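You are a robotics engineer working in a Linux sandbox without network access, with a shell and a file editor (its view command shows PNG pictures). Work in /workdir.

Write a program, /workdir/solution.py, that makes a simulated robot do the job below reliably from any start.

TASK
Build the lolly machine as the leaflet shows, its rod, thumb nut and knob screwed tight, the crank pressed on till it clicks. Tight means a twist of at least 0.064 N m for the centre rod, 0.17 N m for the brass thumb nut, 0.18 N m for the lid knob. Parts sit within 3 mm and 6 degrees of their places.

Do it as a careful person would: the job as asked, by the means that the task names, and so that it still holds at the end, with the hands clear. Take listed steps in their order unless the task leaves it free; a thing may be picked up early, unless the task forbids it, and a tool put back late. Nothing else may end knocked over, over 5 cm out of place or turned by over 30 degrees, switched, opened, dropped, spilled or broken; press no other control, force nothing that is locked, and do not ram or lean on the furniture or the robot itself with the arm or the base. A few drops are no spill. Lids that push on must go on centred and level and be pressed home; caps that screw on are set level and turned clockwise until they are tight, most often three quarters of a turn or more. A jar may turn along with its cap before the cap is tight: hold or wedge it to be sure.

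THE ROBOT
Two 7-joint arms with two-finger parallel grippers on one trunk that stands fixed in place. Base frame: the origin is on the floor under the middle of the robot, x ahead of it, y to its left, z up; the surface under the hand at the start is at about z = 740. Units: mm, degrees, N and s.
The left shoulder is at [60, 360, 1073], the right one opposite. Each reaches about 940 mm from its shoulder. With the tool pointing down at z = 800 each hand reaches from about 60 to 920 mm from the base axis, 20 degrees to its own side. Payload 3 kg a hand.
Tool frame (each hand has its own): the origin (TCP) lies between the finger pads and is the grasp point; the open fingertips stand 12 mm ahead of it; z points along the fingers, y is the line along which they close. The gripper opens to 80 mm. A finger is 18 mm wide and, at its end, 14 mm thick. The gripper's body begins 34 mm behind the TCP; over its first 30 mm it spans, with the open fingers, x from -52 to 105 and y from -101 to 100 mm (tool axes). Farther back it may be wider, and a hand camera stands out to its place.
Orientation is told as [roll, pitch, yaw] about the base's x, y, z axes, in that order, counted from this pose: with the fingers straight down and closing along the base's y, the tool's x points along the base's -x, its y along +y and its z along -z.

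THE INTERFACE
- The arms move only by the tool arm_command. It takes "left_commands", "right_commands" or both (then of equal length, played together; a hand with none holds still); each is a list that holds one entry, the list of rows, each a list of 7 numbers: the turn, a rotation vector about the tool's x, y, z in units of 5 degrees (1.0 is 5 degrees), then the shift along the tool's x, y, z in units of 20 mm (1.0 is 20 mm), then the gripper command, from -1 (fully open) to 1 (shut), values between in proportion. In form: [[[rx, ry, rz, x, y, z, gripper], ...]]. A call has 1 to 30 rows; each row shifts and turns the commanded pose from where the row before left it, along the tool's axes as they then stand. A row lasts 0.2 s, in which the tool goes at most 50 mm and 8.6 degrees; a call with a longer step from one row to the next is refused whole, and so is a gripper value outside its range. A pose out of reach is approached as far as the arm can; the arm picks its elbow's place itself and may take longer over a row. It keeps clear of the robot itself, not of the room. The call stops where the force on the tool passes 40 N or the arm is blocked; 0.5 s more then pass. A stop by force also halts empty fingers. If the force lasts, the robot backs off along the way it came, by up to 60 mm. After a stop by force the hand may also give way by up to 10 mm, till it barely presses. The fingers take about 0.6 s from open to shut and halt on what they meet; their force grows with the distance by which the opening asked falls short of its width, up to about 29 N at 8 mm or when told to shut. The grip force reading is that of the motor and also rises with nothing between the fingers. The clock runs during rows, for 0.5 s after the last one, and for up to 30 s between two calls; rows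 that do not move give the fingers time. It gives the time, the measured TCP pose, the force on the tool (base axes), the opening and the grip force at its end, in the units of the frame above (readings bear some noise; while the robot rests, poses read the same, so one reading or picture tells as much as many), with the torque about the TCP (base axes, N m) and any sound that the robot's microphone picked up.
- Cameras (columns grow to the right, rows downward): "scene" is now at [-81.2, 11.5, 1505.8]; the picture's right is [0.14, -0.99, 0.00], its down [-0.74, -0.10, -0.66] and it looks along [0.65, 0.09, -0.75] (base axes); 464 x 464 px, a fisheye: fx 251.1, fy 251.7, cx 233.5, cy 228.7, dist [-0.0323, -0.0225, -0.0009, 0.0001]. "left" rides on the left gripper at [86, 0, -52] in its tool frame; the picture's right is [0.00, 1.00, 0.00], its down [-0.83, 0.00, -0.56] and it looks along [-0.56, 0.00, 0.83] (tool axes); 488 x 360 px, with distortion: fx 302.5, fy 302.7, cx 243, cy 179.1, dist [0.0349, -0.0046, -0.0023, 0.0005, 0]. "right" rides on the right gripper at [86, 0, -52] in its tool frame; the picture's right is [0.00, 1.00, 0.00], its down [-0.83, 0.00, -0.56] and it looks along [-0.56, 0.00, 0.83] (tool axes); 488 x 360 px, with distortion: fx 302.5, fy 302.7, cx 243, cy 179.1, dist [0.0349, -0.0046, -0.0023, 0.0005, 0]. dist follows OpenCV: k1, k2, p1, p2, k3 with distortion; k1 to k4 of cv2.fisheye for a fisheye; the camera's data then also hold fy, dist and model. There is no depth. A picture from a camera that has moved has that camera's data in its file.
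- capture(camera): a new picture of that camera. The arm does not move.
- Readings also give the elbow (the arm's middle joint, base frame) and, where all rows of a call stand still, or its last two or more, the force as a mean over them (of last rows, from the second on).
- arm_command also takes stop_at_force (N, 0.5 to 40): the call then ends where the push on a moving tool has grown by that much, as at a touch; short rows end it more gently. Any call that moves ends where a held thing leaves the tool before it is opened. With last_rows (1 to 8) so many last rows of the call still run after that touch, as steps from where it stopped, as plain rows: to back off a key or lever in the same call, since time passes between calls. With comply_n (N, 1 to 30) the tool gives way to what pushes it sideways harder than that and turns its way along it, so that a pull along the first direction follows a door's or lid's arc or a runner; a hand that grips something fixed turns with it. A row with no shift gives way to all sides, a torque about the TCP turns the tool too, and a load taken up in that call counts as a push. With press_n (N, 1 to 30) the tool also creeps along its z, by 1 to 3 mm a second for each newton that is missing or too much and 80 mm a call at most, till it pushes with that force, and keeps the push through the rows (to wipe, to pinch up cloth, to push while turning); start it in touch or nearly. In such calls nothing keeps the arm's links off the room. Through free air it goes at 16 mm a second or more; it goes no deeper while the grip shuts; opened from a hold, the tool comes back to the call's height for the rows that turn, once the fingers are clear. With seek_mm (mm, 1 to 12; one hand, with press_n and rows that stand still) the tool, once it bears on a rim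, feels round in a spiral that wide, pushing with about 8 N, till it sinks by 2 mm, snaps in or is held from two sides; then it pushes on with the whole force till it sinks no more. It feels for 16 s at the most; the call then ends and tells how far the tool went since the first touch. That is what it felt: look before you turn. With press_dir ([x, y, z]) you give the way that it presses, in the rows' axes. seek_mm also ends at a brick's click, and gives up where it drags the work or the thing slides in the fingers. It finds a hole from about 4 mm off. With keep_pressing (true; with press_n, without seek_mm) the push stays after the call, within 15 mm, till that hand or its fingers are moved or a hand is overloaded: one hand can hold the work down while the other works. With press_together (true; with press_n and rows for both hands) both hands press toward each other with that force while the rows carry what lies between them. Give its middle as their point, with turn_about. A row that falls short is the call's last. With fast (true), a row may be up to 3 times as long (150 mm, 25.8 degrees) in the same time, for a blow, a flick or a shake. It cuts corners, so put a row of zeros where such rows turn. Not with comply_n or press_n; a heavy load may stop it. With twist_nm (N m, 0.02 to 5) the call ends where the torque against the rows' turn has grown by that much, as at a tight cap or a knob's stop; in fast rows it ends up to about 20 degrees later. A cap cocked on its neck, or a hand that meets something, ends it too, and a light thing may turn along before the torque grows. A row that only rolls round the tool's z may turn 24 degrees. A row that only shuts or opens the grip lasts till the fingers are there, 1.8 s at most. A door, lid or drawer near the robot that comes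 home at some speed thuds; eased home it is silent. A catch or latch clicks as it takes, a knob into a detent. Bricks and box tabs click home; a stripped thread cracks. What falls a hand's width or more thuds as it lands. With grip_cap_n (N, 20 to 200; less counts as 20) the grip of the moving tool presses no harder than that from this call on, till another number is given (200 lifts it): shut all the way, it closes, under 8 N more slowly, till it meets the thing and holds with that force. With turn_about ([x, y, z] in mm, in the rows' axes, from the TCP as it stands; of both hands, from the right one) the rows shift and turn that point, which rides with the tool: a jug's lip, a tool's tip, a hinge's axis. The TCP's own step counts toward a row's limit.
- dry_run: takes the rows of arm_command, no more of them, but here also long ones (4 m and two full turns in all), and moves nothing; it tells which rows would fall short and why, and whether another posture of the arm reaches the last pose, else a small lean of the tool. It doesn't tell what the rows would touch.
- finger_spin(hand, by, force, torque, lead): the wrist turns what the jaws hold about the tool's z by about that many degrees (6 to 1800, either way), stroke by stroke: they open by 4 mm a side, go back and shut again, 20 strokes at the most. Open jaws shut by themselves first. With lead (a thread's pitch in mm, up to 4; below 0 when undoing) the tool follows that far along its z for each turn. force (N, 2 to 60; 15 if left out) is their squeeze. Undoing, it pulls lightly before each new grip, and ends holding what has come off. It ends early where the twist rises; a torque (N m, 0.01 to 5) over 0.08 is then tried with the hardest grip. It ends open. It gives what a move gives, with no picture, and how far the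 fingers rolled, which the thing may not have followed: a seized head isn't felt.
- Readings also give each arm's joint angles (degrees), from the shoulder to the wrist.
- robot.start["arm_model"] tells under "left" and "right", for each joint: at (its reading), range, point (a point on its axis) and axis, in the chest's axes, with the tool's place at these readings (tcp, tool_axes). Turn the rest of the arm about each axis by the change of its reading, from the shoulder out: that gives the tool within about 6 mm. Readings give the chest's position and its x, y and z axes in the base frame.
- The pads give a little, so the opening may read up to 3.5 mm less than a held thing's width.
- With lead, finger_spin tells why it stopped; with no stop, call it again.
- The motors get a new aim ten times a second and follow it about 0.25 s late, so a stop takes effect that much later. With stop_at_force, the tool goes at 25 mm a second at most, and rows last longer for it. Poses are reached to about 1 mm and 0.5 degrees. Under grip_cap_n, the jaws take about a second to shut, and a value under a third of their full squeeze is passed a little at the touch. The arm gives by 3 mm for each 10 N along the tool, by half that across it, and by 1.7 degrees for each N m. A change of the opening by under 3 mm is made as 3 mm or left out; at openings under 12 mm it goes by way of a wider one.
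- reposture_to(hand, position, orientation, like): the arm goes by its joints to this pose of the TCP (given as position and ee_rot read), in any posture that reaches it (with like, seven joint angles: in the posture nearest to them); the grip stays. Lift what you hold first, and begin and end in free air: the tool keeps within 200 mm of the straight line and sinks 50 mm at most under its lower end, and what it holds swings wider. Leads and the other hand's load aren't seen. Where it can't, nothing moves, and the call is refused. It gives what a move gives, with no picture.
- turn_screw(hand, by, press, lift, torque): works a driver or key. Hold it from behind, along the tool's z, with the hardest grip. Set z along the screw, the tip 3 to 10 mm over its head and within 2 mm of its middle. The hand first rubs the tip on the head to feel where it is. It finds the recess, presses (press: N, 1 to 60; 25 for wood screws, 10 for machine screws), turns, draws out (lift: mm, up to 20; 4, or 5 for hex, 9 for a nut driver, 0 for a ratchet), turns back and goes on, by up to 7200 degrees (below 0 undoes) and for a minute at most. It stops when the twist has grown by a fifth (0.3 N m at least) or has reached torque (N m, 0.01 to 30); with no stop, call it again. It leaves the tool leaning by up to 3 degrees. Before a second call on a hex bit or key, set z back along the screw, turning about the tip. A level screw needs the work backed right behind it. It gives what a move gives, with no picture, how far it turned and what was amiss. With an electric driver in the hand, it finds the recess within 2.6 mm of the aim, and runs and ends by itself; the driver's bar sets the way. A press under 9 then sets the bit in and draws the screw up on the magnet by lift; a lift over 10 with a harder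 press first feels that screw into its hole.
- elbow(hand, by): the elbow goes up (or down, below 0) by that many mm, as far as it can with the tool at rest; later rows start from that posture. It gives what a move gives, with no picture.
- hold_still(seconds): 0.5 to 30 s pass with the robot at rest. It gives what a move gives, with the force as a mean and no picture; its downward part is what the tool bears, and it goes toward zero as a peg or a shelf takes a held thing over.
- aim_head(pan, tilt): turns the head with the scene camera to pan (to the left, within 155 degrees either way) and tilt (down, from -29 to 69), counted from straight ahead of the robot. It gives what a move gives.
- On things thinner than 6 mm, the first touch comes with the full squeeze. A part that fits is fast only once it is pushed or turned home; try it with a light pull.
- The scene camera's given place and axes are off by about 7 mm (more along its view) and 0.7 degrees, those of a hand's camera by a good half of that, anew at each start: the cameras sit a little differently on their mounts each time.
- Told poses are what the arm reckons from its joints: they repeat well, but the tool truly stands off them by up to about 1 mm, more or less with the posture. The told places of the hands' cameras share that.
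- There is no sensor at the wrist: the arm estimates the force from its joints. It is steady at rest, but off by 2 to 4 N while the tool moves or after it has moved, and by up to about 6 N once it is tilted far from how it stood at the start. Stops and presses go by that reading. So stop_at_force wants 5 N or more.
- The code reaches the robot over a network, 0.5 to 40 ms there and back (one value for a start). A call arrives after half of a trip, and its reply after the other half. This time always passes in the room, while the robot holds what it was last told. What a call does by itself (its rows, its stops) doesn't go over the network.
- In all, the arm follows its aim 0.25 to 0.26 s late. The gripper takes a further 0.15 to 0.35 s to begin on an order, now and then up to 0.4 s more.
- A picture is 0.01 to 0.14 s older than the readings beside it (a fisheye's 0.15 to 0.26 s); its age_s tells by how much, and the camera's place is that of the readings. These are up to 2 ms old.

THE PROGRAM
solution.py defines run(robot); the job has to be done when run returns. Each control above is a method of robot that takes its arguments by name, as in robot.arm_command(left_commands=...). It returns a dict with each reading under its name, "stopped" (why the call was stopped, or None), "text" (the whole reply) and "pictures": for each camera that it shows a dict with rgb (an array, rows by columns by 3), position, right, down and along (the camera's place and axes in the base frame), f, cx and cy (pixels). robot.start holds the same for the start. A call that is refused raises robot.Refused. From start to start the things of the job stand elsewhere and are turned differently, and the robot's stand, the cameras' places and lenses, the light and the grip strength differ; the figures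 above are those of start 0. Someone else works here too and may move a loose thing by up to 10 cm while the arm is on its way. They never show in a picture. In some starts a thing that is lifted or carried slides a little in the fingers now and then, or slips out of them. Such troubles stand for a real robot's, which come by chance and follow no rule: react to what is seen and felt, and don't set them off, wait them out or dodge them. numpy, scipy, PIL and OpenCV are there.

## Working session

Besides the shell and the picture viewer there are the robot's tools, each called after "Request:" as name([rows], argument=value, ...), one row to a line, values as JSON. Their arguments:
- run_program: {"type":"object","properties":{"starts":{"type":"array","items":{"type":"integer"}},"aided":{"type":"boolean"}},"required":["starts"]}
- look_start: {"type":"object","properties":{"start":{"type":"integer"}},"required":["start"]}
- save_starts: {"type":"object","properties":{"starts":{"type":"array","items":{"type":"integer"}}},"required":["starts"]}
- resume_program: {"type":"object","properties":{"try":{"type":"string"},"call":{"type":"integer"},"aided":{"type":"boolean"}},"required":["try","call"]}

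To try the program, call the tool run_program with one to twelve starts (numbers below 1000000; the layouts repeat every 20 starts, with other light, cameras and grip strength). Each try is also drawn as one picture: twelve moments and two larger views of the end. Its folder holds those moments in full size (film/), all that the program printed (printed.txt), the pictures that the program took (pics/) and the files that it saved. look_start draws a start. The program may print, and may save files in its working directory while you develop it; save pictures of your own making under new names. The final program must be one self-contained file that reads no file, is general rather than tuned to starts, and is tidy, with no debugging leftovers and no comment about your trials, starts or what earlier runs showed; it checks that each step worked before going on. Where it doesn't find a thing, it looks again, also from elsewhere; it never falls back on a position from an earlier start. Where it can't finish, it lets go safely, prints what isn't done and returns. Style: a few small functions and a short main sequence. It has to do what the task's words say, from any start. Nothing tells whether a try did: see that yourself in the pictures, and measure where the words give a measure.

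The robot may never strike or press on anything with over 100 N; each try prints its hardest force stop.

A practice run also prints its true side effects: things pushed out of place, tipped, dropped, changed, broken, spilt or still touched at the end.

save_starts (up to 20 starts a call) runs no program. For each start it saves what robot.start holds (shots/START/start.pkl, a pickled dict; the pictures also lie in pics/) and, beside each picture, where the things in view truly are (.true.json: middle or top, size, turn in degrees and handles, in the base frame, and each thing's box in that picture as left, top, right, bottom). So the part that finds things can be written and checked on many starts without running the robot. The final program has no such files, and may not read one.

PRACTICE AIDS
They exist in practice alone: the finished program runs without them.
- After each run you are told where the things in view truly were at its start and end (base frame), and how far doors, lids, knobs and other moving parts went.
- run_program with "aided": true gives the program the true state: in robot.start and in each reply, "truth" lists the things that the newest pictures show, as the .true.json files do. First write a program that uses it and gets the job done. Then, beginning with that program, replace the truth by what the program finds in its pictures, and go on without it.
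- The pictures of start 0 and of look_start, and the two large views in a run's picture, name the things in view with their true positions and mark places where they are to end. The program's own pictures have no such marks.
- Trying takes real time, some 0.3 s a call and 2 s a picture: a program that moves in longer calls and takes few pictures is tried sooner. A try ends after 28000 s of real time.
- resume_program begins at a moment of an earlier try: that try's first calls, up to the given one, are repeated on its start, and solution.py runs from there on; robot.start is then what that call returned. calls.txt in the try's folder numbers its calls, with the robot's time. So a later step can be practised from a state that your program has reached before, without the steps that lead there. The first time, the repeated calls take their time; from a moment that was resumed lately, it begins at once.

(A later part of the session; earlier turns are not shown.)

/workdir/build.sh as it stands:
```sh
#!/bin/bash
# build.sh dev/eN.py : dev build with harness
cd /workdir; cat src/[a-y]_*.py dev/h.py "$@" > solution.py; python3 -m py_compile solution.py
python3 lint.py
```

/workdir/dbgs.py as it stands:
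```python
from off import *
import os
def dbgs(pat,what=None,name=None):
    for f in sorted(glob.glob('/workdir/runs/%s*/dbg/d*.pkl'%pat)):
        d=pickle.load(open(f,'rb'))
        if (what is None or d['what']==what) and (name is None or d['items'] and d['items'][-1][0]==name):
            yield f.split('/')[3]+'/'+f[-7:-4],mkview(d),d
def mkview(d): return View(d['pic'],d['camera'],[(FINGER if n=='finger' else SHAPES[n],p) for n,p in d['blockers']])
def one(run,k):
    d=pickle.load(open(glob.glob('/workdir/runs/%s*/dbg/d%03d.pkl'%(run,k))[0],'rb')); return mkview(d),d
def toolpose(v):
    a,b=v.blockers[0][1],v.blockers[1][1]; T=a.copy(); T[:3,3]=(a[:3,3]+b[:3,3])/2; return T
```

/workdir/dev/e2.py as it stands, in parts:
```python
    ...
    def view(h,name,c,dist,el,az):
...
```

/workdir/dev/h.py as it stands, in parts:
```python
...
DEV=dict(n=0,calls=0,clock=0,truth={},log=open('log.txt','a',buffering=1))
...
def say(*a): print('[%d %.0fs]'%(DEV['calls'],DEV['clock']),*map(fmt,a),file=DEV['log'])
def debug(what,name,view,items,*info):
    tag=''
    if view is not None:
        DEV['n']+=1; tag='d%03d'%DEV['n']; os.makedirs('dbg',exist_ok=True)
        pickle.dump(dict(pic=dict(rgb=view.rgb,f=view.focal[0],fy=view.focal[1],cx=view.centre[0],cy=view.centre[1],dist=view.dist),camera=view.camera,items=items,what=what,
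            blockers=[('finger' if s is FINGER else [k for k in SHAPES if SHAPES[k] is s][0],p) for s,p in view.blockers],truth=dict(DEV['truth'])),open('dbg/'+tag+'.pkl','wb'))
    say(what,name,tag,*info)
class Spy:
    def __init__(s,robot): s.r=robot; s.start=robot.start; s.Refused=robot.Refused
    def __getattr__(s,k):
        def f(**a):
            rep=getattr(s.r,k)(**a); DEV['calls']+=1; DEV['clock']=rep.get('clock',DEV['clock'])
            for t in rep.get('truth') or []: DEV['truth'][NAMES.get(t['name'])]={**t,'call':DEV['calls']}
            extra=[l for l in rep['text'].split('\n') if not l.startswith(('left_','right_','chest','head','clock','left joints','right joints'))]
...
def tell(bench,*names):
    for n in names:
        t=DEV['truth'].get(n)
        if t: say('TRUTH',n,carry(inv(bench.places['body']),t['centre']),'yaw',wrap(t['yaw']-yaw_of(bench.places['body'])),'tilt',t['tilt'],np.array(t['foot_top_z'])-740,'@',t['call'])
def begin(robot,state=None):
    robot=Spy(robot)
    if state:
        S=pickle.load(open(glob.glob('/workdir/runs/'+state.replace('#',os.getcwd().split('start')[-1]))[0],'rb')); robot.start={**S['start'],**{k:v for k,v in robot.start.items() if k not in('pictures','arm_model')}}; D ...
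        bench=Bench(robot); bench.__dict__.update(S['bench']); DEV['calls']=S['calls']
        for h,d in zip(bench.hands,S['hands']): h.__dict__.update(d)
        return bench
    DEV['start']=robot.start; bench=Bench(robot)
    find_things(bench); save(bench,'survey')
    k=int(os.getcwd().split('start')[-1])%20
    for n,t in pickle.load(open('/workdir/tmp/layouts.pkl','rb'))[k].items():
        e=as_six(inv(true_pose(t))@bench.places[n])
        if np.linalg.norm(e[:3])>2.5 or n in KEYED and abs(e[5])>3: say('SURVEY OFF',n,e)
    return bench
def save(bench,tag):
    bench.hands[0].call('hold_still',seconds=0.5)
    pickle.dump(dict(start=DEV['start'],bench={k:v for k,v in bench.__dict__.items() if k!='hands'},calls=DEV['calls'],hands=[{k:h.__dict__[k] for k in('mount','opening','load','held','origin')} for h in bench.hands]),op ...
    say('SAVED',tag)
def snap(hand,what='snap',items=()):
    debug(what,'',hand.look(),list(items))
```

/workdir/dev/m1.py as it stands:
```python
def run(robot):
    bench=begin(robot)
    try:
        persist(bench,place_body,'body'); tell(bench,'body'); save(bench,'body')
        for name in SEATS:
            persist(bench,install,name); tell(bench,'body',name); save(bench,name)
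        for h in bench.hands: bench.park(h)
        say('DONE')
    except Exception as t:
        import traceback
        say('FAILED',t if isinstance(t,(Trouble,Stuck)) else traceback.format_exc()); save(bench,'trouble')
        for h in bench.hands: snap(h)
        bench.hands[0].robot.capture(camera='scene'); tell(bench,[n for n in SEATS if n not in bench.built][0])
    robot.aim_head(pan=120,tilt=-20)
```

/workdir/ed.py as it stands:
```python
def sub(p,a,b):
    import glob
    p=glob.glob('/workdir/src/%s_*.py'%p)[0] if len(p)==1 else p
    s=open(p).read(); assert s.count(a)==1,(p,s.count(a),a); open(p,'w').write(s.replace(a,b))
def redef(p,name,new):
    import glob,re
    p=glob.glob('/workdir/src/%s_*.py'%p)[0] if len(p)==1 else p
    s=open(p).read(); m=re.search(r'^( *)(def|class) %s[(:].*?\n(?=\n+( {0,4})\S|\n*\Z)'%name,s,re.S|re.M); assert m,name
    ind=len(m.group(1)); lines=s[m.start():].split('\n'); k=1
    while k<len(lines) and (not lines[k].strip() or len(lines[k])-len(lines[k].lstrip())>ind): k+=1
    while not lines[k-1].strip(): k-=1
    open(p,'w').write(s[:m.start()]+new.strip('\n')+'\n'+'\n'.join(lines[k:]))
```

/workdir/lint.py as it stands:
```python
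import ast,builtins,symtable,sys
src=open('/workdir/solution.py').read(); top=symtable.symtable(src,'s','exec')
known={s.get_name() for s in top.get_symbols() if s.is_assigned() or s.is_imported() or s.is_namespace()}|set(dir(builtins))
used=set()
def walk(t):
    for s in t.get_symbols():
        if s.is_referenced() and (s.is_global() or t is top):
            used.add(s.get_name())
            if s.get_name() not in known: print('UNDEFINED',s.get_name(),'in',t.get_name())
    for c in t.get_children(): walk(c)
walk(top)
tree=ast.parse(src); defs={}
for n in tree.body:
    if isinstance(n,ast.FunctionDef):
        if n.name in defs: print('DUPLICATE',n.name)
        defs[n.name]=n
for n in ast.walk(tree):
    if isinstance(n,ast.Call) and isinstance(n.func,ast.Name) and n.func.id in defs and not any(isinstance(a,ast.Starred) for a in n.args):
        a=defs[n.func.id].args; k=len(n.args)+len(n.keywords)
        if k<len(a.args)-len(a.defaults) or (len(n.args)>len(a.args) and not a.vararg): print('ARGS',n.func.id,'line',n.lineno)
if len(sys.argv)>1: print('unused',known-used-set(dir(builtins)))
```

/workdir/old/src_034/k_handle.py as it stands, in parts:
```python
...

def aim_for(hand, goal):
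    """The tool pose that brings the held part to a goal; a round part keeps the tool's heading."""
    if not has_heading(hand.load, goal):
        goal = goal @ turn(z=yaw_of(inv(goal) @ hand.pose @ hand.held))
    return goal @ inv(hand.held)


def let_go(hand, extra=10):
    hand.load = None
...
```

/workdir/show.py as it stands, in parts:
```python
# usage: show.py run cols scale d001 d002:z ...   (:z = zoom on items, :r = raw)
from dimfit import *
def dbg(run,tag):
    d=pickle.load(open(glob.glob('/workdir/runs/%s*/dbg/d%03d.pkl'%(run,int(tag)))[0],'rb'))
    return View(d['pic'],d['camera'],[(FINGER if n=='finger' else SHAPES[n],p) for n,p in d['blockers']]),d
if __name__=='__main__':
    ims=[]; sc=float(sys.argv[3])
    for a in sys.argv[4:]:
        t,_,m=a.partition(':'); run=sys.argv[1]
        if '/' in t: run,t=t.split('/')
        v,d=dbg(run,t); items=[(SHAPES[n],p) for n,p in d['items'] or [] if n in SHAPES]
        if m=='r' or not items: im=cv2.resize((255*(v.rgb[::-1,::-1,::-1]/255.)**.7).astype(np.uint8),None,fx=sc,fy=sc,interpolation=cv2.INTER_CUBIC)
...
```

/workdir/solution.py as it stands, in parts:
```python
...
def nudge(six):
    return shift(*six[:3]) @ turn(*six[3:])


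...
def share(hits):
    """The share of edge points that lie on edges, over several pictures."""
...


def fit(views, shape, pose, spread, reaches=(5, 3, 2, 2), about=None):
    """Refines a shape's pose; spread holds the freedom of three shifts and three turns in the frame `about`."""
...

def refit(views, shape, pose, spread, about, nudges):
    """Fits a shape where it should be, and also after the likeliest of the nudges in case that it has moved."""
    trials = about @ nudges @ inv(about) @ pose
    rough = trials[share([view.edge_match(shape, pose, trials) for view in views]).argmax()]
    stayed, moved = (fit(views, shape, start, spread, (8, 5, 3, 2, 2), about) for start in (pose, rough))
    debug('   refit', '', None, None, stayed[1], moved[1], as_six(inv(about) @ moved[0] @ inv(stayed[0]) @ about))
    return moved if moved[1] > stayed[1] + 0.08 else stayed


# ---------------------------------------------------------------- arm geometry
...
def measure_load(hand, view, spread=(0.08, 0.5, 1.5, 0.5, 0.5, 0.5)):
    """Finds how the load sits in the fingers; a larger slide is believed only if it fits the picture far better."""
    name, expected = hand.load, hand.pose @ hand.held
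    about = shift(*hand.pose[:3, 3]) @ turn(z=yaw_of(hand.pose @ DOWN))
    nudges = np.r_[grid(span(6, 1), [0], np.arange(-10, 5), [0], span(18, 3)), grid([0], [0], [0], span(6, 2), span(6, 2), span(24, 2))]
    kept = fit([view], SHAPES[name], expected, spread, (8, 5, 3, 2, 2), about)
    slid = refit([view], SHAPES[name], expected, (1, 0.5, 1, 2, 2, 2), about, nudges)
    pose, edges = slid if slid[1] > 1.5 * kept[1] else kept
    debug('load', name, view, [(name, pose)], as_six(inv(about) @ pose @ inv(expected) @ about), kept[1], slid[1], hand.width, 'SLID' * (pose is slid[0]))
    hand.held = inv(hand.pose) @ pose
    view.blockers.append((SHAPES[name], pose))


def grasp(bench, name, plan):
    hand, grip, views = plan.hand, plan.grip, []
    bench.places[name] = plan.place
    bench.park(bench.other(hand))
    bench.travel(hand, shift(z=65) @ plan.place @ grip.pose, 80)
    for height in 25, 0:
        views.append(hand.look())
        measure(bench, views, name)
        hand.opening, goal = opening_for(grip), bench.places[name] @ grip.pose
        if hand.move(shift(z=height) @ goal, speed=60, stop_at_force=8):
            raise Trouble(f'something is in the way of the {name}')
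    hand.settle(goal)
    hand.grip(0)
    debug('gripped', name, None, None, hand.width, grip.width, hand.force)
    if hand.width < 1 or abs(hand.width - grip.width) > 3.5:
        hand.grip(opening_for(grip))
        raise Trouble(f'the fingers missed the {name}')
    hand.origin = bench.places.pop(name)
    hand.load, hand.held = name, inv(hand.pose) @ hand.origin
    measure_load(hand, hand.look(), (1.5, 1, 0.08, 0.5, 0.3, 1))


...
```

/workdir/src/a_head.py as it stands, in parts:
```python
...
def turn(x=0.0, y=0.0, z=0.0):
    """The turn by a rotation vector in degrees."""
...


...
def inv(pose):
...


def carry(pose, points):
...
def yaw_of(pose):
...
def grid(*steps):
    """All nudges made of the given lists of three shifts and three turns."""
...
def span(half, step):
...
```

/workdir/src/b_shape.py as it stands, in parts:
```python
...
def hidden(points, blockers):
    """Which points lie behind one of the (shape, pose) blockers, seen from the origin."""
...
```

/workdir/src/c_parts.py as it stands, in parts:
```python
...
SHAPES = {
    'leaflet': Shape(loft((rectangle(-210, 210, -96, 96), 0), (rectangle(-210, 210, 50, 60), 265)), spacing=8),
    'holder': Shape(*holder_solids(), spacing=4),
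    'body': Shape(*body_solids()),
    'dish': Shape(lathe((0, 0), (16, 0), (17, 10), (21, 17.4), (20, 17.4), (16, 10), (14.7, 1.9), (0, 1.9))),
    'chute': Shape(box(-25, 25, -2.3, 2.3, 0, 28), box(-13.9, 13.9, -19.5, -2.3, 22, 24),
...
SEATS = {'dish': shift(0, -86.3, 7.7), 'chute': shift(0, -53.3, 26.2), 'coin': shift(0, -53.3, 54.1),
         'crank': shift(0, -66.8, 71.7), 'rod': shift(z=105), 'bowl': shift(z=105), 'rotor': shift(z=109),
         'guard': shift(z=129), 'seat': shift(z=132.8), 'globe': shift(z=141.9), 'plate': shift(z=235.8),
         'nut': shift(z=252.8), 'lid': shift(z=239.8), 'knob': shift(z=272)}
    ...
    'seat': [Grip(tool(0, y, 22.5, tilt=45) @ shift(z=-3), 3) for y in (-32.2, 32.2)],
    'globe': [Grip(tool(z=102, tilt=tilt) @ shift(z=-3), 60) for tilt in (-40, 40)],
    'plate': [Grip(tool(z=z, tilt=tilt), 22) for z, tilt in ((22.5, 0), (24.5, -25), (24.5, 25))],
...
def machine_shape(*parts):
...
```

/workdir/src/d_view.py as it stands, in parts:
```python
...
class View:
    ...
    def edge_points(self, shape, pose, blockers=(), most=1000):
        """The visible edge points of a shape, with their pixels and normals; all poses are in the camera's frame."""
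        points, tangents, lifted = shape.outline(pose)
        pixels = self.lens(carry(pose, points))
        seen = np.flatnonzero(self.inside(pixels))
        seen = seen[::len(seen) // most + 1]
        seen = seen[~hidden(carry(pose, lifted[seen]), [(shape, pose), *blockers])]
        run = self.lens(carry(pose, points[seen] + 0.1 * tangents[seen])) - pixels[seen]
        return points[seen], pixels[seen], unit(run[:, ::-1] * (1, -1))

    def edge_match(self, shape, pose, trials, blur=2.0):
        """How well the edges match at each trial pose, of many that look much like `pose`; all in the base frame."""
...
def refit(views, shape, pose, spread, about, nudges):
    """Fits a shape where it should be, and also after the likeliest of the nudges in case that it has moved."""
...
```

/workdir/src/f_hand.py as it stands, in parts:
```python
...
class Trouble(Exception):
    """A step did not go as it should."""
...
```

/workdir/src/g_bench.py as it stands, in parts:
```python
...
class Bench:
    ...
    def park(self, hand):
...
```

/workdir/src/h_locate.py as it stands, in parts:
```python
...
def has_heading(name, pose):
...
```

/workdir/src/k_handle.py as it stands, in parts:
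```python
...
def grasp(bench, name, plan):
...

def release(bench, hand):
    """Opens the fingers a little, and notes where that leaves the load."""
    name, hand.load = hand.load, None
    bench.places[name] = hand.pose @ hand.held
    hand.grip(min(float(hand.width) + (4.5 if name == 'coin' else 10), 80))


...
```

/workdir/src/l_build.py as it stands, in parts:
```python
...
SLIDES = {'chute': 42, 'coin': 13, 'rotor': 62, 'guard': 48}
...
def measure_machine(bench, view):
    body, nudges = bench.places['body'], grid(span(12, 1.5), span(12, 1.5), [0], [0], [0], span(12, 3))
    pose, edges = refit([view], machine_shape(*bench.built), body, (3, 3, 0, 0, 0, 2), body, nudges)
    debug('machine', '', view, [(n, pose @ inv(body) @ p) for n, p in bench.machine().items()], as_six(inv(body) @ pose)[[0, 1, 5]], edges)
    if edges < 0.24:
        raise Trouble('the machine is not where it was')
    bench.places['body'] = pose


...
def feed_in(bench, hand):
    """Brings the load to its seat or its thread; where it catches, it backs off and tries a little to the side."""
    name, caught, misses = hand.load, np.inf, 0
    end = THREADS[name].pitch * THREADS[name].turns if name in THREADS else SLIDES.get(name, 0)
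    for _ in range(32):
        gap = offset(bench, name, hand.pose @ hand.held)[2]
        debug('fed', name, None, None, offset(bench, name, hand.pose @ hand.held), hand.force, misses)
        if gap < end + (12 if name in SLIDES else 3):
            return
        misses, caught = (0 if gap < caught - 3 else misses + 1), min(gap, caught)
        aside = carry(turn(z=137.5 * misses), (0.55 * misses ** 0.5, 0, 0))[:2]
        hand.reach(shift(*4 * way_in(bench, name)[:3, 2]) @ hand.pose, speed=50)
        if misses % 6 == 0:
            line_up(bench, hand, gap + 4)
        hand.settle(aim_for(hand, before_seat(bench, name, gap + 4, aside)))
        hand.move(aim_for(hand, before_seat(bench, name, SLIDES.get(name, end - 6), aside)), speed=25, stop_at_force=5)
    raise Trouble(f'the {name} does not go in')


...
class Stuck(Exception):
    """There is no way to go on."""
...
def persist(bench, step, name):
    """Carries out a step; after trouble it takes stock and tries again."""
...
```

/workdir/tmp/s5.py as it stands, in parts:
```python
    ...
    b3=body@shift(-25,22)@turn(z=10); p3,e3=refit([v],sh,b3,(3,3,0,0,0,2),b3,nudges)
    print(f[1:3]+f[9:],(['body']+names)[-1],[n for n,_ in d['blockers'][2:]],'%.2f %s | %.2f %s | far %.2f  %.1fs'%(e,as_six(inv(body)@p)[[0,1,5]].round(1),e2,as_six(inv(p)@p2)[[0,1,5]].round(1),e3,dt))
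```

```bash
cd /workdir && python3 - <<'E'
from ed import *
sub('k','''def release(bench, hand):''','''def aim_for(hand, goal):
    """The tool pose that brings the held part to a goal; a round part keeps the tool's heading."""
    if not has_heading(hand.load, goal):
        goal = goal @ turn(z=yaw_of(inv(goal) @ hand.pose @ hand.held))
    return goal @ inv(hand.held)


def release(bench, hand):''')
sub('d',"""        seen = seen[::len(seen) // most + 1]
        seen = seen[~hidden(carry(pose, lifted[seen]), [(shape, pose), *blockers])]
""","""        seen = seen[~hidden(carry(pose, lifted[seen]), [*blockers, (shape, pose)])]
        seen = seen[::len(seen) // most + 1]
""")
sub('l',"""    body, nudges = bench.places['body'], grid(span(12, 1.5), span(12, 1.5), [0], [0], [0], span(12, 3))
    pose, edges = refit([view], machine_shape(*bench.built), body, (3, 3, 0, 0, 0, 2), body, nudges)
""",'''    """Refines the machine's place, if the picture should show enough of it."""
    body, shape = bench.places['body'], machine_shape(*bench.built)
    if view.edge_match(shape, body, body[None]).size < 60:
        return
    pose, edges = refit([view], shape, body, (3, 3, 0, 0, 0, 2), body, grid(span(12, 1.5), span(12, 1.5), [0], [0], [0], span(12, 3)))
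''')
sub('l',"""        if gap < end + (12 if name in SLIDES else 3):
""","""        if gap < -4.5:
            raise Trouble(f'nothing bears the {name}')
        if gap < end + (12 if name in SLIDES else 3):
""")
sub('c',"for tilt in (-40, 40)]","for tilt in (40, -40)]")
E
sed -i "s/,e3,dt))/,e3,dt),len(v.edge_points(sh,inv(v.camera)@body,[(s,inv(v.camera)@q) for s,q in v.blockers])[0]))/" tmp/s5.py
./build.sh dev/m1.py; OMP_NUM_THREADS=1 python3 - < tmp/s5.py | grep -v refit > tmp/o.txt; grep -v 34101 tmp/o.txt | awk 'NR%2==0' | grep "'" ; echo; grep -v "34106/1[23]" tmp/o.txt | sort -k4 -n | head -8; cat tmp/d1.py
```

```text
33101/011 body ['dish'] 0.45 [-0. -0.  0.] | 0.45 [ 0. -0. -0.] | far 0.11  0.1s 522
33101/021 dish ['chute'] 0.48 [-0.1 -0.3  0.1] | 0.49 [-0. -0.  0.] | far 0.14  0.1s 717
33101/027 chute ['coin'] 0.55 [0.  0.  0.1] | 0.55 [-0. -0. -0.] | far 0.12  0.1s 926
33101/037 coin ['crank'] 0.48 [ 0.1 -0.1 -0. ] | 0.48 [-0. -0.  0.] | far 0.18  0.1s 702
33101/043 crank ['rod'] 0.55 [-0.  -0.   0.1] | 0.55 [-0. -0.  0.] | far 0.14  0.1s 681
33101/047 crank ['rod'] 0.56 [-0.   0.  -0.1] | 0.56 [-0.  0. -0.] | far 0.22  0.1s 646
33101/057 rod ['bowl'] 0.66 [-0.  -0.1  0. ] | 0.45 [ 0.1 -8.1  0.5] | far 0.27  0.1s 282
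33101/067 bowl ['rotor'] 0.62 [0.7 1.  0.9] | 0.27 [ 4.9 -7.   6.6] | far 0.20  0.1s 133
33101/071 bowl ['rotor'] 0.54 [ 0.3 -0.1 -0.2] | 0.53 [ 0.  -0.  -0.1] | far 0.14  0.1s 300
33101/077 rotor ['guard'] 0.59 [0.  0.  0.1] | 0.33 [ 7.4 -5.3  8.3] | far 0.30  0.1s 176
33101/081 rotor ['guard'] 0.51 [0.  0.1 0.1] | 0.29 [ 8.9 -7.3  7.6] | far 0.26  0.1s 272
33101/091 guard ['seat'] 0.48 [ 0.   0.  -0.1] | 0.45 [ 0.2 -0.1  0.8] | far 0.16  0.1s 610
33101/097 seat ['globe'] 0.42 [-0.1  0.4  0.4] | 0.42 [ 0.1 -0.1 -0.2] | far 0.29  0.3s 643
34106/014 body ['dish'] 0.35 [-0. -0. -0.] | 0.33 [-0.1 -1.   0.1] | far 0.05  0.1s 491
34106/024 dish ['chute'] 0.52 [ 0.1 -0.2 -0. ] | 0.49 [-0.2 -0.5  0.4] | far 0.11  0.1s 739
34106/030 chute ['coin'] 0.48 [-0.1 -0.   0.3] | 0.47 [-0. -0.  0.] | far 0.09  0.1s 917
34106/046 coin ['crank'] 0.45 [ 0.1 -0.4 -0.1] | 0.45 [ 0.  0. -0.] | far 0.14  0.1s 655
34106/052 crank ['rod'] 0.58 [ 0.   0.4 -0. ] | 0.58 [0. 0. 0.] | far 0.12  0.1s 664
34106/066 rod ['bowl'] 0.41 [0.1 0.2 0.2] | 0.35 [ 6.1 -2.8  7.4] | far 0.24  0.1s 593
34106/072 bowl ['rotor'] 0.52 [0.3 0.2 0.1] | 0.22 [ 8.6 -7.6 11.2] | far 0.27  0.1s 266
34106/082 rotor ['guard'] 0.46 [ 0.1 -0.1  0.6] | 0.30 [ 8.8 -4.2  8.8] | far 0.19  0.1s 295
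34106/092 guard ['seat'] 0.43 [0.1 0.2 1. ] | 0.42 [0.  0.2 0.4] | far 0.18  0.2s 985
34106/098 seat ['globe'] 0.00 [ 0. -0. -0.] | 0.00 [ 7. -6.  6.] | far 0.00  0.0s 0
34106/102 seat ['globe'] 0.00 [ 0. -0. -0.] | 0.00 [ 7. -6.  6.] | far 0.12  0.0s 0
34106/112 globe ['plate'] 0.34 [-0.1 -0.3 -2.5] | 0.34 [ 0.  -0.   0.1] | far 0.11  0.5s 836
34106/118 plate ['nut'] 0.38 [ 0.  -0.   0.1] | 0.39 [-0.  -0.   0.1] | far 0.10  0.7s 740
34106/122 plate ['nut'] 0.36 [ 0.  -0.   0.1] | 0.36 [ 0.  -0.   0.1] | far 0.08  0.7s 754

34106/098 seat ['globe'] 0.00 [ 0. -0. -0.] | 0.00 [ 7. -6.  6.] | far 0.00  0.0s 0
34106/100 seat ['globe'] 0.00 [ 0. -0. -0.] | 0.00 [ 7. -6.  6.] | far 0.34  0.0s 0
34106/102 seat ['globe'] 0.00 [ 0. -0. -0.] | 0.00 [ 7. -6.  6.] | far 0.12  0.0s 0
34106/104 seat ['globe'] 0.00 [ 0. -0. -0.] | 0.00 [ 7. -6.  6.] | far 0.01  0.0s 0
34101/019 body ['dish'] 0.08 [ 0.4 -0.3 -0.4] | 0.08 [ 5.6 -5.3  7.3] | far 0.22  0.1s 333
34101/015 body ['dish'] 0.10 [-0.3  0.1  0.6] | 0.08 [ 7.9 -5.3  5.4] | far 0.13  0.1s 520
34101/017 body ['dish'] 0.11 [ 0.4  1.8 -0.5] | 0.07 [ 5.7 -7.5  7.3] | far 0.09  0.1s 419
34101/032 dish [] 0.14 [-0.3 -0.7 -0.3] | 0.14 [ 6.8 -4.3  7.2] | far 0.19  0.1s 517
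from sv import *
from multiprocessing import Pool
np.set_printoptions(precision=2); cv2.setNumThreads(1)
def job(k):
    b,views=load(k); T=truth(k); vs=sum(views.values(),[]); known=[]; out={}
    for n in 'leaflet body rotor guard seat plate knob holder bowl lid globe dish chute crank nut'.split():
        if n=='holder': calibrate(b,views)
        t=time.time(); f=locate(vs,n,[upright(n)],known)
        if n not in T: T[n]=f[0][1]
        E=[(s,np.linalg.norm((p-T[n])[:3,3]),wrap(yaw_of(p)-yaw_of(T[n]))*(n in KEYED),*r) for s,p,*r in f]
        good=[e for e in E if e[1]<9 and abs(e[2])<12]; bad=[e for e in E if e not in good]
        out[n]=(time.time()-t,good[0] if good else None,bad[0] if bad else None)
        b.places[n]=f[0][1]
        known.append((SHAPES[n],T[n]))
        if n=='holder': known+=[(SHAPES[m],T[m]) for m in('rod','coin')]
    return out
ks=KS
for k in ks: load(k)
R=dict(zip(ks,Pool(2).map(job,ks)))
for n in R[ks[0]]:
    g=np.array([R[k][n][1] for k in ks if R[k][n][1]]); m=[(round(float((R[k][n][1] or [0])[0]-(R[k][n][2] or [0])[0]),2),k) for k in ks]
    print(n.ljust(7),'%.1fs'%np.mean([R[k][n][0] for k in ks]),'min',abs(g).min(0),'max',abs(g).max(0),'margin',sorted(m)[:4],np.array(R[min(m)[1]][n][2] or 0))
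```

```bash
cd /workdir
cat > dev/m1.py <<'E'
def run(robot):
    bench=begin(robot,STATE)
    try:
        if not STATE or 'survey' in STATE: persist(bench,place_body,'body'); tell(bench,'body'); save(bench,'body')
        for name in SEATS:
            if name not in bench.built: persist(bench,install,name); tell(bench,'body',name); save(bench,name)
        for h in bench.hands: bench.park(h)
        say('DONE')
    except Exception as t:
        import traceback
        say('FAILED',t if isinstance(t,(Trouble,Stuck)) else traceback.format_exc()); save(bench,'trouble')
        for h in bench.hands: snap(h)
        bench.hands[0].robot.capture(camera='scene'); tell(bench,[n for n in SEATS if n not in bench.built][0])
    robot.aim_head(pan=120,tilt=-20)
STATE=None
E
python3 - <<'E'
from ed import *
sub('/workdir/dev/h.py',"    say(what,name,tag,*info)\n","""    say(what,name,tag,*info)
    if what=='TROUBLE':
        DEV['spy'].capture(camera='scene'); DEV['troubles']=DEV.get('troubles',0)+1
        for n in SHAPES:
            if ' '+n in name and n in DEV['truth']: t=DEV['truth'][n]; say('NOW',n,t['centre'],t['yaw'],t['tilt'],'@',t['call'])
        if DEV['troubles']>6: raise Stuck('dev limit')
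""")
sub('/workdir/dev/h.py',"    robot=Spy(robot)\n","    robot=DEV['spy']=Spy(robot)\n")
sub('/workdir/ev',"TROUBLE|","TROUBLE|NOW|SLID|")
E
./build.sh dev/m1.py
```

```text
(no output)
```

Request:
run_program(starts=[109,110], aided=true)

```text
start 109: the program ran to its end; ended at 192 s after 149 calls; force stops 0; side effects: none; picture: runs/035_start109/film.png
truly, at the start (base frame, mm): lolly machine body middle [572.0, -66.0, 798.0], turned -170.0 degrees; catch dish middle [338.0, 343.0, 749.0], turned -113.0 degrees; chute plate middle [465.0, 126.0, 752.0], turned 94.0 degrees; coin mechanism middle [406.0, 293.0, 771.0], turned -92.0 degrees; feed bowl middle [671.0, 369.0, 757.0], turned 134.0 degrees; portion rotor middle [662.0, 223.0, 750.0], turned -48.0 degrees; rotor guard middle [543.0, 403.0, 749.0], turned -176.0 degrees; globe seat middle [666.0, -277.0, 748.0], turned 48.0 degrees; clear globe middle [490.0, -427.0, 790.0], turned 123.0 degrees; globe top plate middle [564.0, -229.0, 749.0], turned -70.0 degrees; domed lid middle [646.0, 101.0, 756.0], turned 3.0 degrees; centre rod middle [412.0, 207.0, 838.0], turned -92.0 degrees; lid knob middle [573.0, 129.0, 751.0], turned 11.0 degrees; timber parts holder middle [415.0, 302.0, 757.0], turned -92.0 degrees; lolly machine leaflet middle [910.0, 248.0, 873.0], turned -84.0 degrees
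truly, at the end (base frame, mm): lolly machine body middle [542.0, -110.0, 798.0], turned -46.0 degrees; catch dish middle [500.0, -151.0, 757.0], turned -68.0 degrees; feed bowl middle [671.0, 369.0, 757.0], turned 134.0 degrees; rotor guard middle [543.0, 403.0, 749.0], turned -176.0 degrees; globe top plate middle [564.0, -229.0, 749.0], turned -70.0 degrees; crank handle middle [415.0, 41.0, 748.0], turned 137.0 degrees; brass thumb nut middle [429.0, -158.0, 747.0], turned -168.0 degrees; timber parts holder middle [415.0, 302.0, 757.0], turned -92.0 degrees

start 110: the program ran to its end; ended at 230 s after 185 calls; force stops 0; side effects: none; picture: runs/035_start110/film.png
truly, at the start (base frame, mm): lolly machine body middle [811.0, 85.0, 798.0], turned 84.0 degrees; catch dish middle [444.0, 173.0, 749.0], turned -175.0 degrees; chute plate middle [638.0, 326.0, 752.0], turned -82.0 degrees; coin mechanism middle [409.0, 381.0, 771.0], turned -103.0 degrees; feed bowl middle [556.0, 163.0, 757.0], turned -90.0 degrees; portion rotor middle [448.0, 19.0, 750.0], turned 118.0 degrees; rotor guard middle [626.0, 54.0, 749.0], turned -148.0 degrees; globe seat middle [834.0, -76.0, 748.0], turned 23.0 degrees; clear globe middle [684.0, -270.0, 790.0], turned 107.0 degrees; globe top plate middle [411.0, -76.0, 749.0], turned 95.0 degrees; domed lid middle [672.0, -103.0, 756.0], turned 150.0 degrees; crank handle middle [655.0, 393.0, 748.0], turned -62.0 degrees; centre rod middle [398.0, 296.0, 838.0], turned -103.0 degrees; timber parts holder middle [420.0, 389.0, 757.0], turned -103.0 degrees; lolly machine leaflet middle [882.0, 468.0, 873.0], turned -89.0 degrees
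truly, at the end (base frame, mm): lolly machine body middle [676.0, 200.0, 798.0], turned -135.0 degrees; catch dish middle [635.0, 241.0, 757.0], turned -3.0 degrees; chute plate middle [638.0, 326.0, 752.0], turned -82.0 degrees; feed bowl middle [556.0, 163.0, 757.0], turned -90.0 degrees; rotor guard middle [626.0, 54.0, 749.0], turned -148.0 degrees; crank handle middle [655.0, 393.0, 748.0], turned -62.0 degrees; brass thumb nut middle [556.0, -52.0, 747.0], turned 97.0 degrees; lolly machine leaflet middle [882.0, 468.0, 873.0], turned -89.0 degrees
```

```bash
cd /workdir && ./ev 035 'load|machine|inspect|set down|SURVEY|site' | grep -v refit | head -50
```

```text
== 035_start109
[57 84s] SURVEY OFF crank [-0.63  0.69 -0.5   0.    1.06  4.23]
[57 84s] SURVEY OFF leaflet [550.98 156.32   0.     0.     0.    -7.93]
[57 84s] site   [576.01 -92.7 ] -169.94 [560. -90.] -45.0 27.04
[72 104s] load body d006 [ 0.15 -0.3  -0.04 -0.23 -0.36 -0.22] 0.44 0.42 5.4 
[77 114s] load body d007 [-0.    0.01 -1.05  0.49  0.57 -3.54] 0.41 0.47 5.4 
[79 116s] set down body  [ 0.93  0.13 -0.71  0.06 -0.03 -0.09] [ 0.4  4.8 -4. ]
[85 125s] machine  d008 [ 0.75 -0.43 -0.65] 0.6
[103 150s] load dish d011 [-0.32 -0.34  0.04  0.08  0.19  0.01] 0.56 0.64 40.0 
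[108 159s] load dish d012 [-0.01 -0.09  0.15 -0.03 -0.28 -0.01] 0.67 0.69 40.0 
[108 159s] machine  d013 [0.51 0.44 0.03] 0.45
[115 163s] load dish d014 [-0.01  0.01 -0.    0.03  0.01 -0.  ] 0.65 0.69 40.0 
[115 163s] machine  d015 [-0.02  0.16  0.07] 0.35
[127 173s] load dish d016 [-0.01 -0.07  0.   -0.   -0.01  0.  ] 0.66 0.66 40.0 
[127 173s] machine  d017 [-0.09  0.26 -0.1 ] 0.43
[142 187s] machine  d018 [ 0.62 -0.8   0.05] 0.64
[142 187s] FAILED Traceback (most recent call last):
    if not accept(bench, name, inspect(bench, name)):
  File "solution.py", line 1445, in inspect
    debug('inspect', name, view, [*bench.machine().items(), (name, pose)], as_six(inv(before_seat(bench, name, 0)) @ pose), edges)
IndexError: list index out of range
[148 189s] TRUTH dish [ -0.18 -85.19  17.  ] yaw -22.4 tilt 0 [ 8. 26.] @ 148
== 035_start110
[59 77s] site   [784.21  87.16] 84.32 [695. 180.] -135.0 64.57
[76 119s] load body d006 [-0.02 -0.23  0.11  0.04  0.11  0.05] 0.64 0.67 5.3 
[81 130s] load body d007 [-0.05 -0.12  0.1  -0.43  0.02 -1.99] 0.65 0.66 5.3 
[83 132s] set down body  [ 0.13  1.17  0.37  0.3  -0.12  0.21] [ 1.5  1.5 -0.5]
[89 141s] machine  d008 [ 0.8  -0.29 -0.14] 0.7
[105 160s] load dish d011 [ 2.24 -0.37  0.07 -0.08 -0.31 -0.01] 0.53 0.65 39.8 
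[110 170s] load dish d012 [-0.   -0.88 -0.02  0.08 -0.04 -0.03] 0.53 0.69 39.8 
[110 170s] machine  d013 [-0.24  0.37 -0.29] 0.53
[117 175s] load dish d014 [-0.    0.77  0.04 -0.29  0.05  0.02] 0.53 0.64 39.8 
[117 175s] machine  d015 [-0.1   0.29 -0.15] 0.44
[129 184s] load dish d016 [ 0.   -0.01 -0.25 -0.19  1.19 -0.  ] 0.5 0.65 39.8 
[129 184s] machine  d017 [ 0.49 -0.09 -0.16] 0.42
[165 212s] load dish d018 [-1.04 -0.11  0.57 -1.53  5.47 -0.08] 0.16 0.72 39.8 SLID
[165 212s] machine  d019 [-0.38  0.06  0.1 ] 0.46
[178 225s] machine  d020 [-0.76 -0.22  0.03] 0.66
[178 225s] FAILED Traceback (most recent call last):
    if not accept(bench, name, inspect(bench, name)):
  File "solution.py", line 1445, in inspect
    debug('inspect', name, view, [*bench.machine().items(), (name, pose)], as_six(inv(before_seat(bench, name, 0)) @ pose), edges)
IndexError: list index out of range
[184 228s] TRUTH dish [  0.37 -85.69  17.  ] yaw 132.6 tilt 0 [ 8. 26.] @ 184
```

```bash
cd /workdir && grep -hE "fed|measure|gripped" runs/035*/log.txt | cut -c1-130; python3 show.py 035_start110 4 0.9 9:z 10:z 11:z 12:z 16:z 18:z 17 035_start109/17
```

```text
[61 95s] measure body d004 [-0.59 -1.09  0.    0.    0.    0.21] 0.54 0.55 []
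[64 98s] measure body d005 [-0.08  0.04  0.06  0.    0.   -0.09] 0.51 0.48 []
[70 104s] gripped body  5.4 6 [-1.1  1.6 -2. ]
[92 140s] measure dish d009 [-0.19 -0.08 -0.01  0.    0.    0.  ] 0.61 0.61 []
[95 143s] measure dish d010 [-0.02 -0.06 -0.06  0.    0.    0.  ] 0.61 0.58 []
[101 150s] gripped dish  40.0 42 [ 2.4 -2.6 -1.2]
[112 162s] fed dish  [-0.66  0.35 20.22] [ 1.6 -3.6 -1. ] 0
[124 171s] fed dish  [-0.62 -0.19 10.32] [ 0.6 -1.6 -1.6] 0
[136 180s] fed dish  [ 0.81 -0.58  0.42] [ 1.  -1.7 -0.3] 0
[65 109s] measure body d004 [ 0.35 -0.07  0.16  0.    0.    0.24] 0.67 0.66 []
[68 112s] measure body d005 [ 0.13  0.14  0.2   0.    0.   -0.01] 0.66 0.65 []
[74 118s] gripped body  5.3 6 [0.4 0.5 0. ]
[94 150s] measure dish d009 [ 1.2  -0.66 -0.    0.    0.    0.  ] 0.6 0.59 []
[97 153s] measure dish d010 [-0.13  0.08  0.06  0.    0.    0.  ] 0.56 0.53 []
[103 160s] gripped dish  39.8 42 [-0.1 -0.1 -0.8]
[114 173s] fed dish  [ 0.61 -0.1  20.19] [ 0.3 -0.1  0.9] 0
[126 182s] fed dish  [-0.6  -0.2   6.23] [-0.7 -0.4 -0.1] 0
[135 189s] fed dish  [-0.4  -0.32  5.99] [-0.2 -0.3 -0.1] 0
[141 194s] fed dish  [-0.09 -0.07  5.58] [-0.7  0.6  0.1] 1
[144 196s] fed dish  [-0.01 -0.02  5.49] [-0.6  0.   0.4] 2
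[150 201s] fed dish  [-0.44  0.11  5.49] [-1.  -0.9  0.2] 3
[156 206s] fed dish  [-1.29 -0.16  5.68] [-2.3  0.7  0.5] 4
[162 210s] fed dish  [ 0.78 -0.48  5.5 ] [2.  0.5 1.9] 5
[172 218s] fed dish  [-0.01  0.98  0.56] [-0.8  0.3  1.3] 6
```

View /workdir/tmp/m.png

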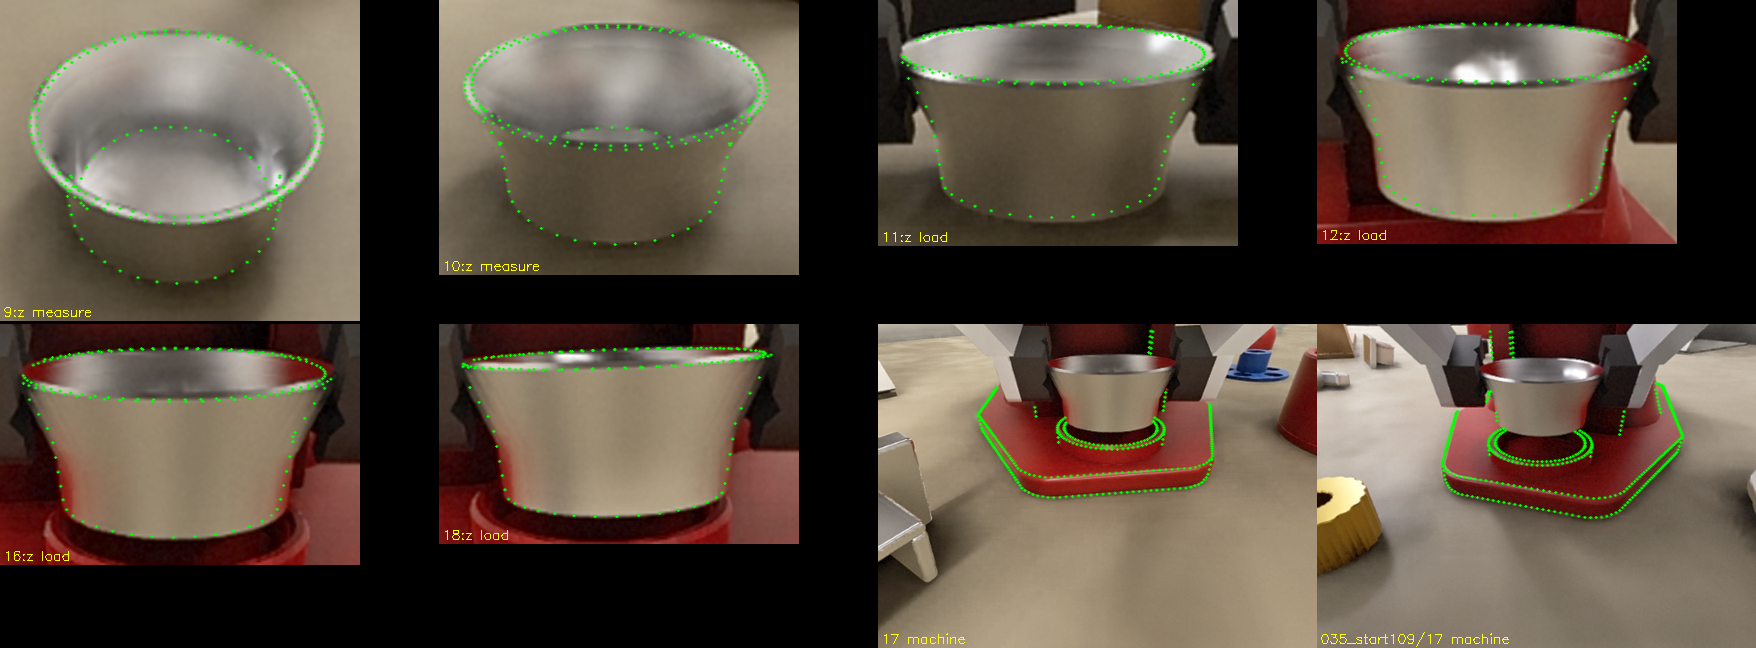

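```bash
cd /workdir && python3 - <<'E'
from ed import *
redef('d','refit','''
def refit(views, shape, pose, spread, about, nudges):
    """Fits a shape where it should be; and, in case that it has moved, farther afield and after the likeliest nudge."""
    trials = about @ nudges @ inv(about) @ pose
    rough = trials[share([view.edge_match(shape, pose, trials) for view in views]).argmax()]
    fits = [fit(views, shape, start, spread, reaches, about)
            for start, reaches in ((pose, (3, 2, 2)), (pose, (8, 5, 3, 2, 2)), (rough, (5, 3, 2, 2)))]
    return fits[np.argmax([edges - doubt for (_, edges), doubt in zip(fits, (0, 0.02, 0.08))])]
''')
sub('k',"kept = fit([view], SHAPES[name], expected, spread, (8, 5, 3, 2, 2), about)","kept = refit([view], SHAPES[name], expected, spread, about, grid([0]))")
sub('k',"(1.5, 1, 0.08, 0.5, 0.3, 1)","(0.3, 1, 0.08, 0.5, 0.3, 1)")
sub('/workdir/dev/h.py',"[k for k in SHAPES if SHAPES[k] is s][0]","([k for k in SHAPES if SHAPES[k] is s]+['body'])[0]")
E
./build.sh dev/m1.py; sed -i "s/^STATE=None/STATE='035_start#\/body.pkl'/" solution.py; grep -n "SAVED body" runs/035*/log.txt
```

```text
runs/035_start109/log.txt:38:[86 126s] SAVED body
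runs/035_start110/log.txt:36:[90 142s] SAVED body
```

Request:
resume_program(try="035_start110", call=90, aided=true)

```text
start 110: the program ran to its end; ended at 792 s after 524 calls; force stops 0; side effects: none; picture: runs/036_start110/film.png
truly, at the start (base frame, mm): lolly machine body middle [811.0, 85.0, 798.0], turned 84.0 degrees; catch dish middle [444.0, 173.0, 749.0], turned -175.0 degrees; chute plate middle [638.0, 326.0, 752.0], turned -82.0 degrees; coin mechanism middle [409.0, 381.0, 771.0], turned -103.0 degrees; feed bowl middle [556.0, 163.0, 757.0], turned -90.0 degrees; portion rotor middle [448.0, 19.0, 750.0], turned 118.0 degrees; rotor guard middle [626.0, 54.0, 749.0], turned -148.0 degrees; globe seat middle [834.0, -76.0, 748.0], turned 23.0 degrees; clear globe middle [684.0, -270.0, 790.0], turned 107.0 degrees; globe top plate middle [411.0, -76.0, 749.0], turned 95.0 degrees; domed lid middle [672.0, -103.0, 756.0], turned 150.0 degrees; crank handle middle [655.0, 393.0, 748.0], turned -62.0 degrees; centre rod middle [398.0, 296.0, 838.0], turned -103.0 degrees; timber parts holder middle [420.0, 389.0, 757.0], turned -103.0 degrees; lolly machine leaflet middle [882.0, 468.0, 873.0], turned -89.0 degrees
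truly, at the end (base frame, mm): lolly machine body middle [681.0, 199.0, 798.0], turned -136.0 degrees; catch dish middle [640.0, 241.0, 757.0], turned -3.0 degrees; chute plate middle [657.0, 223.0, 780.0], turned -136.0 degrees; coin mechanism middle [656.0, 224.0, 817.0], turned -136.0 degrees; crank handle middle [646.0, 235.0, 811.0], turned -136.0 degrees; centre rod middle [795.0, 261.0, 746.0], turned 10.0 degrees; lolly machine leaflet middle [888.0, 469.0, 873.0], turned -87.0 degrees
```

```bash
cd /workdir; ./ev 036 'inspect|fed|spun|slotted|TRUTH|spin|heard' 140
```

```text
== 036_start110
[114 173s] fed dish  [ 0.95 -0.47 20.58] [-0.6  0.3  0.9] 0
[120 178s] fed dish  [-0.13  0.27  0.81] [-2.3  1.1  1.4] 0
[126 185s] inspect dish d009 [-0.05  0.02  1.06  0.   -0.23 -0.  ] 0.62
[126 185s] TRUTH body [ -0.19 -26.79  58.  ] yaw 0.15 tilt 0 [  0. 117.] @ 126
[126 185s] TRUTH dish [ -0.74 -85.48  17.  ] yaw 133.15 tilt 0 [ 8. 26.] @ 126
[127 186s] not ready chute  True -0.29 [0.   0.28 0.96] ('left', np.float64(4.348747115207942), np.float64(43.71680552686365))
[135 198s] TROUBLE something is in the way of the chute  [0. 0. 0.]
[136 198s] NOW chute [638.0, 326.0, 752.0] -82.0 16 @ 136
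[152 217s] not ready chute  True -0.32 [0.   0.28 0.96] ('left', np.float64(3.833180380546537), np.float64(43.71680552686365))
[160 232s] TROUBLE something is in the way of the chute  [0. 0. 0.]
[161 232s] NOW chute [638.0, 326.0, 752.0] -82.0 16 @ 161
[177 251s] not ready chute  True -0.32 [0.   0.28 0.96] ('left', np.float64(3.6326506989243796), np.float64(43.71680552686365))
[185 267s] TROUBLE something is in the way of the chute  [0. 0. 0.]
[186 267s] NOW chute [638.0, 326.0, 752.0] -82.0 16 @ 186
[202 286s] not ready chute  True -0.34 [0.   0.28 0.96] ('left', np.float64(4.460392117350352), np.float64(43.71680552686365))
[255 355s]    > arm_command heard: thud | stopped in row 12 (left hand): the held thing left the tool; the commanded pose is now the measure
[255 355s] TROUBLE the chute slipped out of the fingers  [598.93 343.96 912.82]
[256 355s] NOW chute [606.0, 398.0, 758.0] 51.0 90 @ 256
[272 375s] not ready chute  False -99 [0.84 0.54 0.  ] ('left', np.float64(5.788625256243392), np.float64(39.679066497264756))
[306 422s] not ready chute  False -99 [0. 1. 0.] ('left', np.float64(24.47936202249514), np.float64(28.69965848279525))
[321 441s] load chute d051 [ 0.29  0.38 -2.4  -0.38 -6.18 -0.17] 0.44 0.77 49.9 SLID
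[363 495s] load chute d059 [-0.76  0.2  -4.57 -0.2  -3.4   0.05] 0.31 0.65 49.2 SLID
[382 510s] slotted chute  [-0.59 -0.03 42.66] [ 1.7 -0.9 -0.4]
[388 517s] inspect chute d064 [-0.02  0.01 -0.69 -0.13 -0.22  0.  ] 0.6
[388 517s] TRUTH body [ -0.45 -27.39  58.  ] yaw 0.42 tilt 0 [  0. 117.] @ 388
[388 517s] TRUTH chute [ -0.19 -62.74  40.  ] yaw 0.42 tilt 2 [25. 54.] @ 388
[427 554s] slotted coin  [-0.36  0.42 12.8 ] [-0.1  0.5 -1.4]
[433 561s] inspect coin d073 [-0.01  0.02 -1.1   0.1  -0.36 -0.  ] 0.62
[433 561s] TRUTH body [ -0.03 -26.91  58.  ] yaw -0.43 tilt 0 [  0. 117.] @ 433
[433 561s] TRUTH coin [ -0.38 -62.97  77.  ] yaw 0.57 tilt 91 [ 53. 100.] @ 433
[461 598s] fed crank  [-0.45  0.56 14.05] [-0.2 -0.2 -1. ] 0
[467 603s] fed crank  [-0.56  0.58  0.4 ] [-0.6  1.1  1.3] 0
[473 608s]    > arm_command heard: snap
[483 621s] inspect crank d082 [ 0.01 -0.36 -0.    0.01 -0.   -0.02] 0.72
[483 621s] TRUTH body [ -0.7  -27.66  58.  ] yaw -0.37 tilt 0 [  0. 117.] @ 483
[483 621s] TRUTH crank [ -0.85 -77.87  71.  ] yaw -0.37 tilt 92 [62. 80.] @ 483
[502 647s] fed rod  [-0.19  0.01 20.13] [-0.4  0.4 -0.5] 0
[514 656s] fed rod  [-0.12 -0.34 12.25] [ 0.3 -0.3  1.2] 0
[526 664s] fed rod  [-0.13 -0.02 12.16] [0.1 1.2 0.2] 0
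[532 669s] fed rod  [-0.7   0.43 12.06] [0.8 0.5 0.3] 1
[536 672s] fed rod  [-0.34  0.05 11.96] [0.6 0.3 0.7] 2
[540 676s] fed rod  [ 0.43  0.86 11.96] [-0.1  0.6  0.8] 3
[546 681s] fed rod  [-1.4  -0.03 11.86] [ 1.2 -0.7  0.4] 4
[552 686s] fed rod  [ 1.52 -1.54 -0.14] [-0.4  0.6 -0.5] 5
[553 706s]    > finger_spin heard: thud | fingers rolled: 200.0 | strokes: 2 | stopped: the grip shut on nothing
[553 706s] spun rod  [  1.1    0.5   -2.84  -0.49   0.8  -35.6 ] -20.0
[554 708s] TROUBLE the fingers lost the rod  [0. 0. 0.]
[555 708s] NOW rod [795.0, 261.0, 746.0] 10.0 90 @ 555
[563 716s] inspect rod d094 [ 0.    0.   -0.01  0.01 -0.02  0.  ] 0.03
[567 720s] inspect rod d096 [-0.01 -0.   -0.43  0.04 -0.31 -0.  ] 0.04
[571 723s] inspect rod d098 [ 0.    0.   -0.02  0.    0.02  0.  ] 0.03
[607 786s] not ready rod  False -99 [0. 1. 0.] None
[607 786s] FAILED the rod lies so that no hand can take it
[613 790s] TRUTH rod [-125.89    8.76    6.  ] yaw 145.69 tilt 90 [-2. 14.] @ 613
[613 790s] TRUTH rod [-125.89    8.76    6.  ] yaw 145.69 tilt 90 [-2. 14.] @ 613
```

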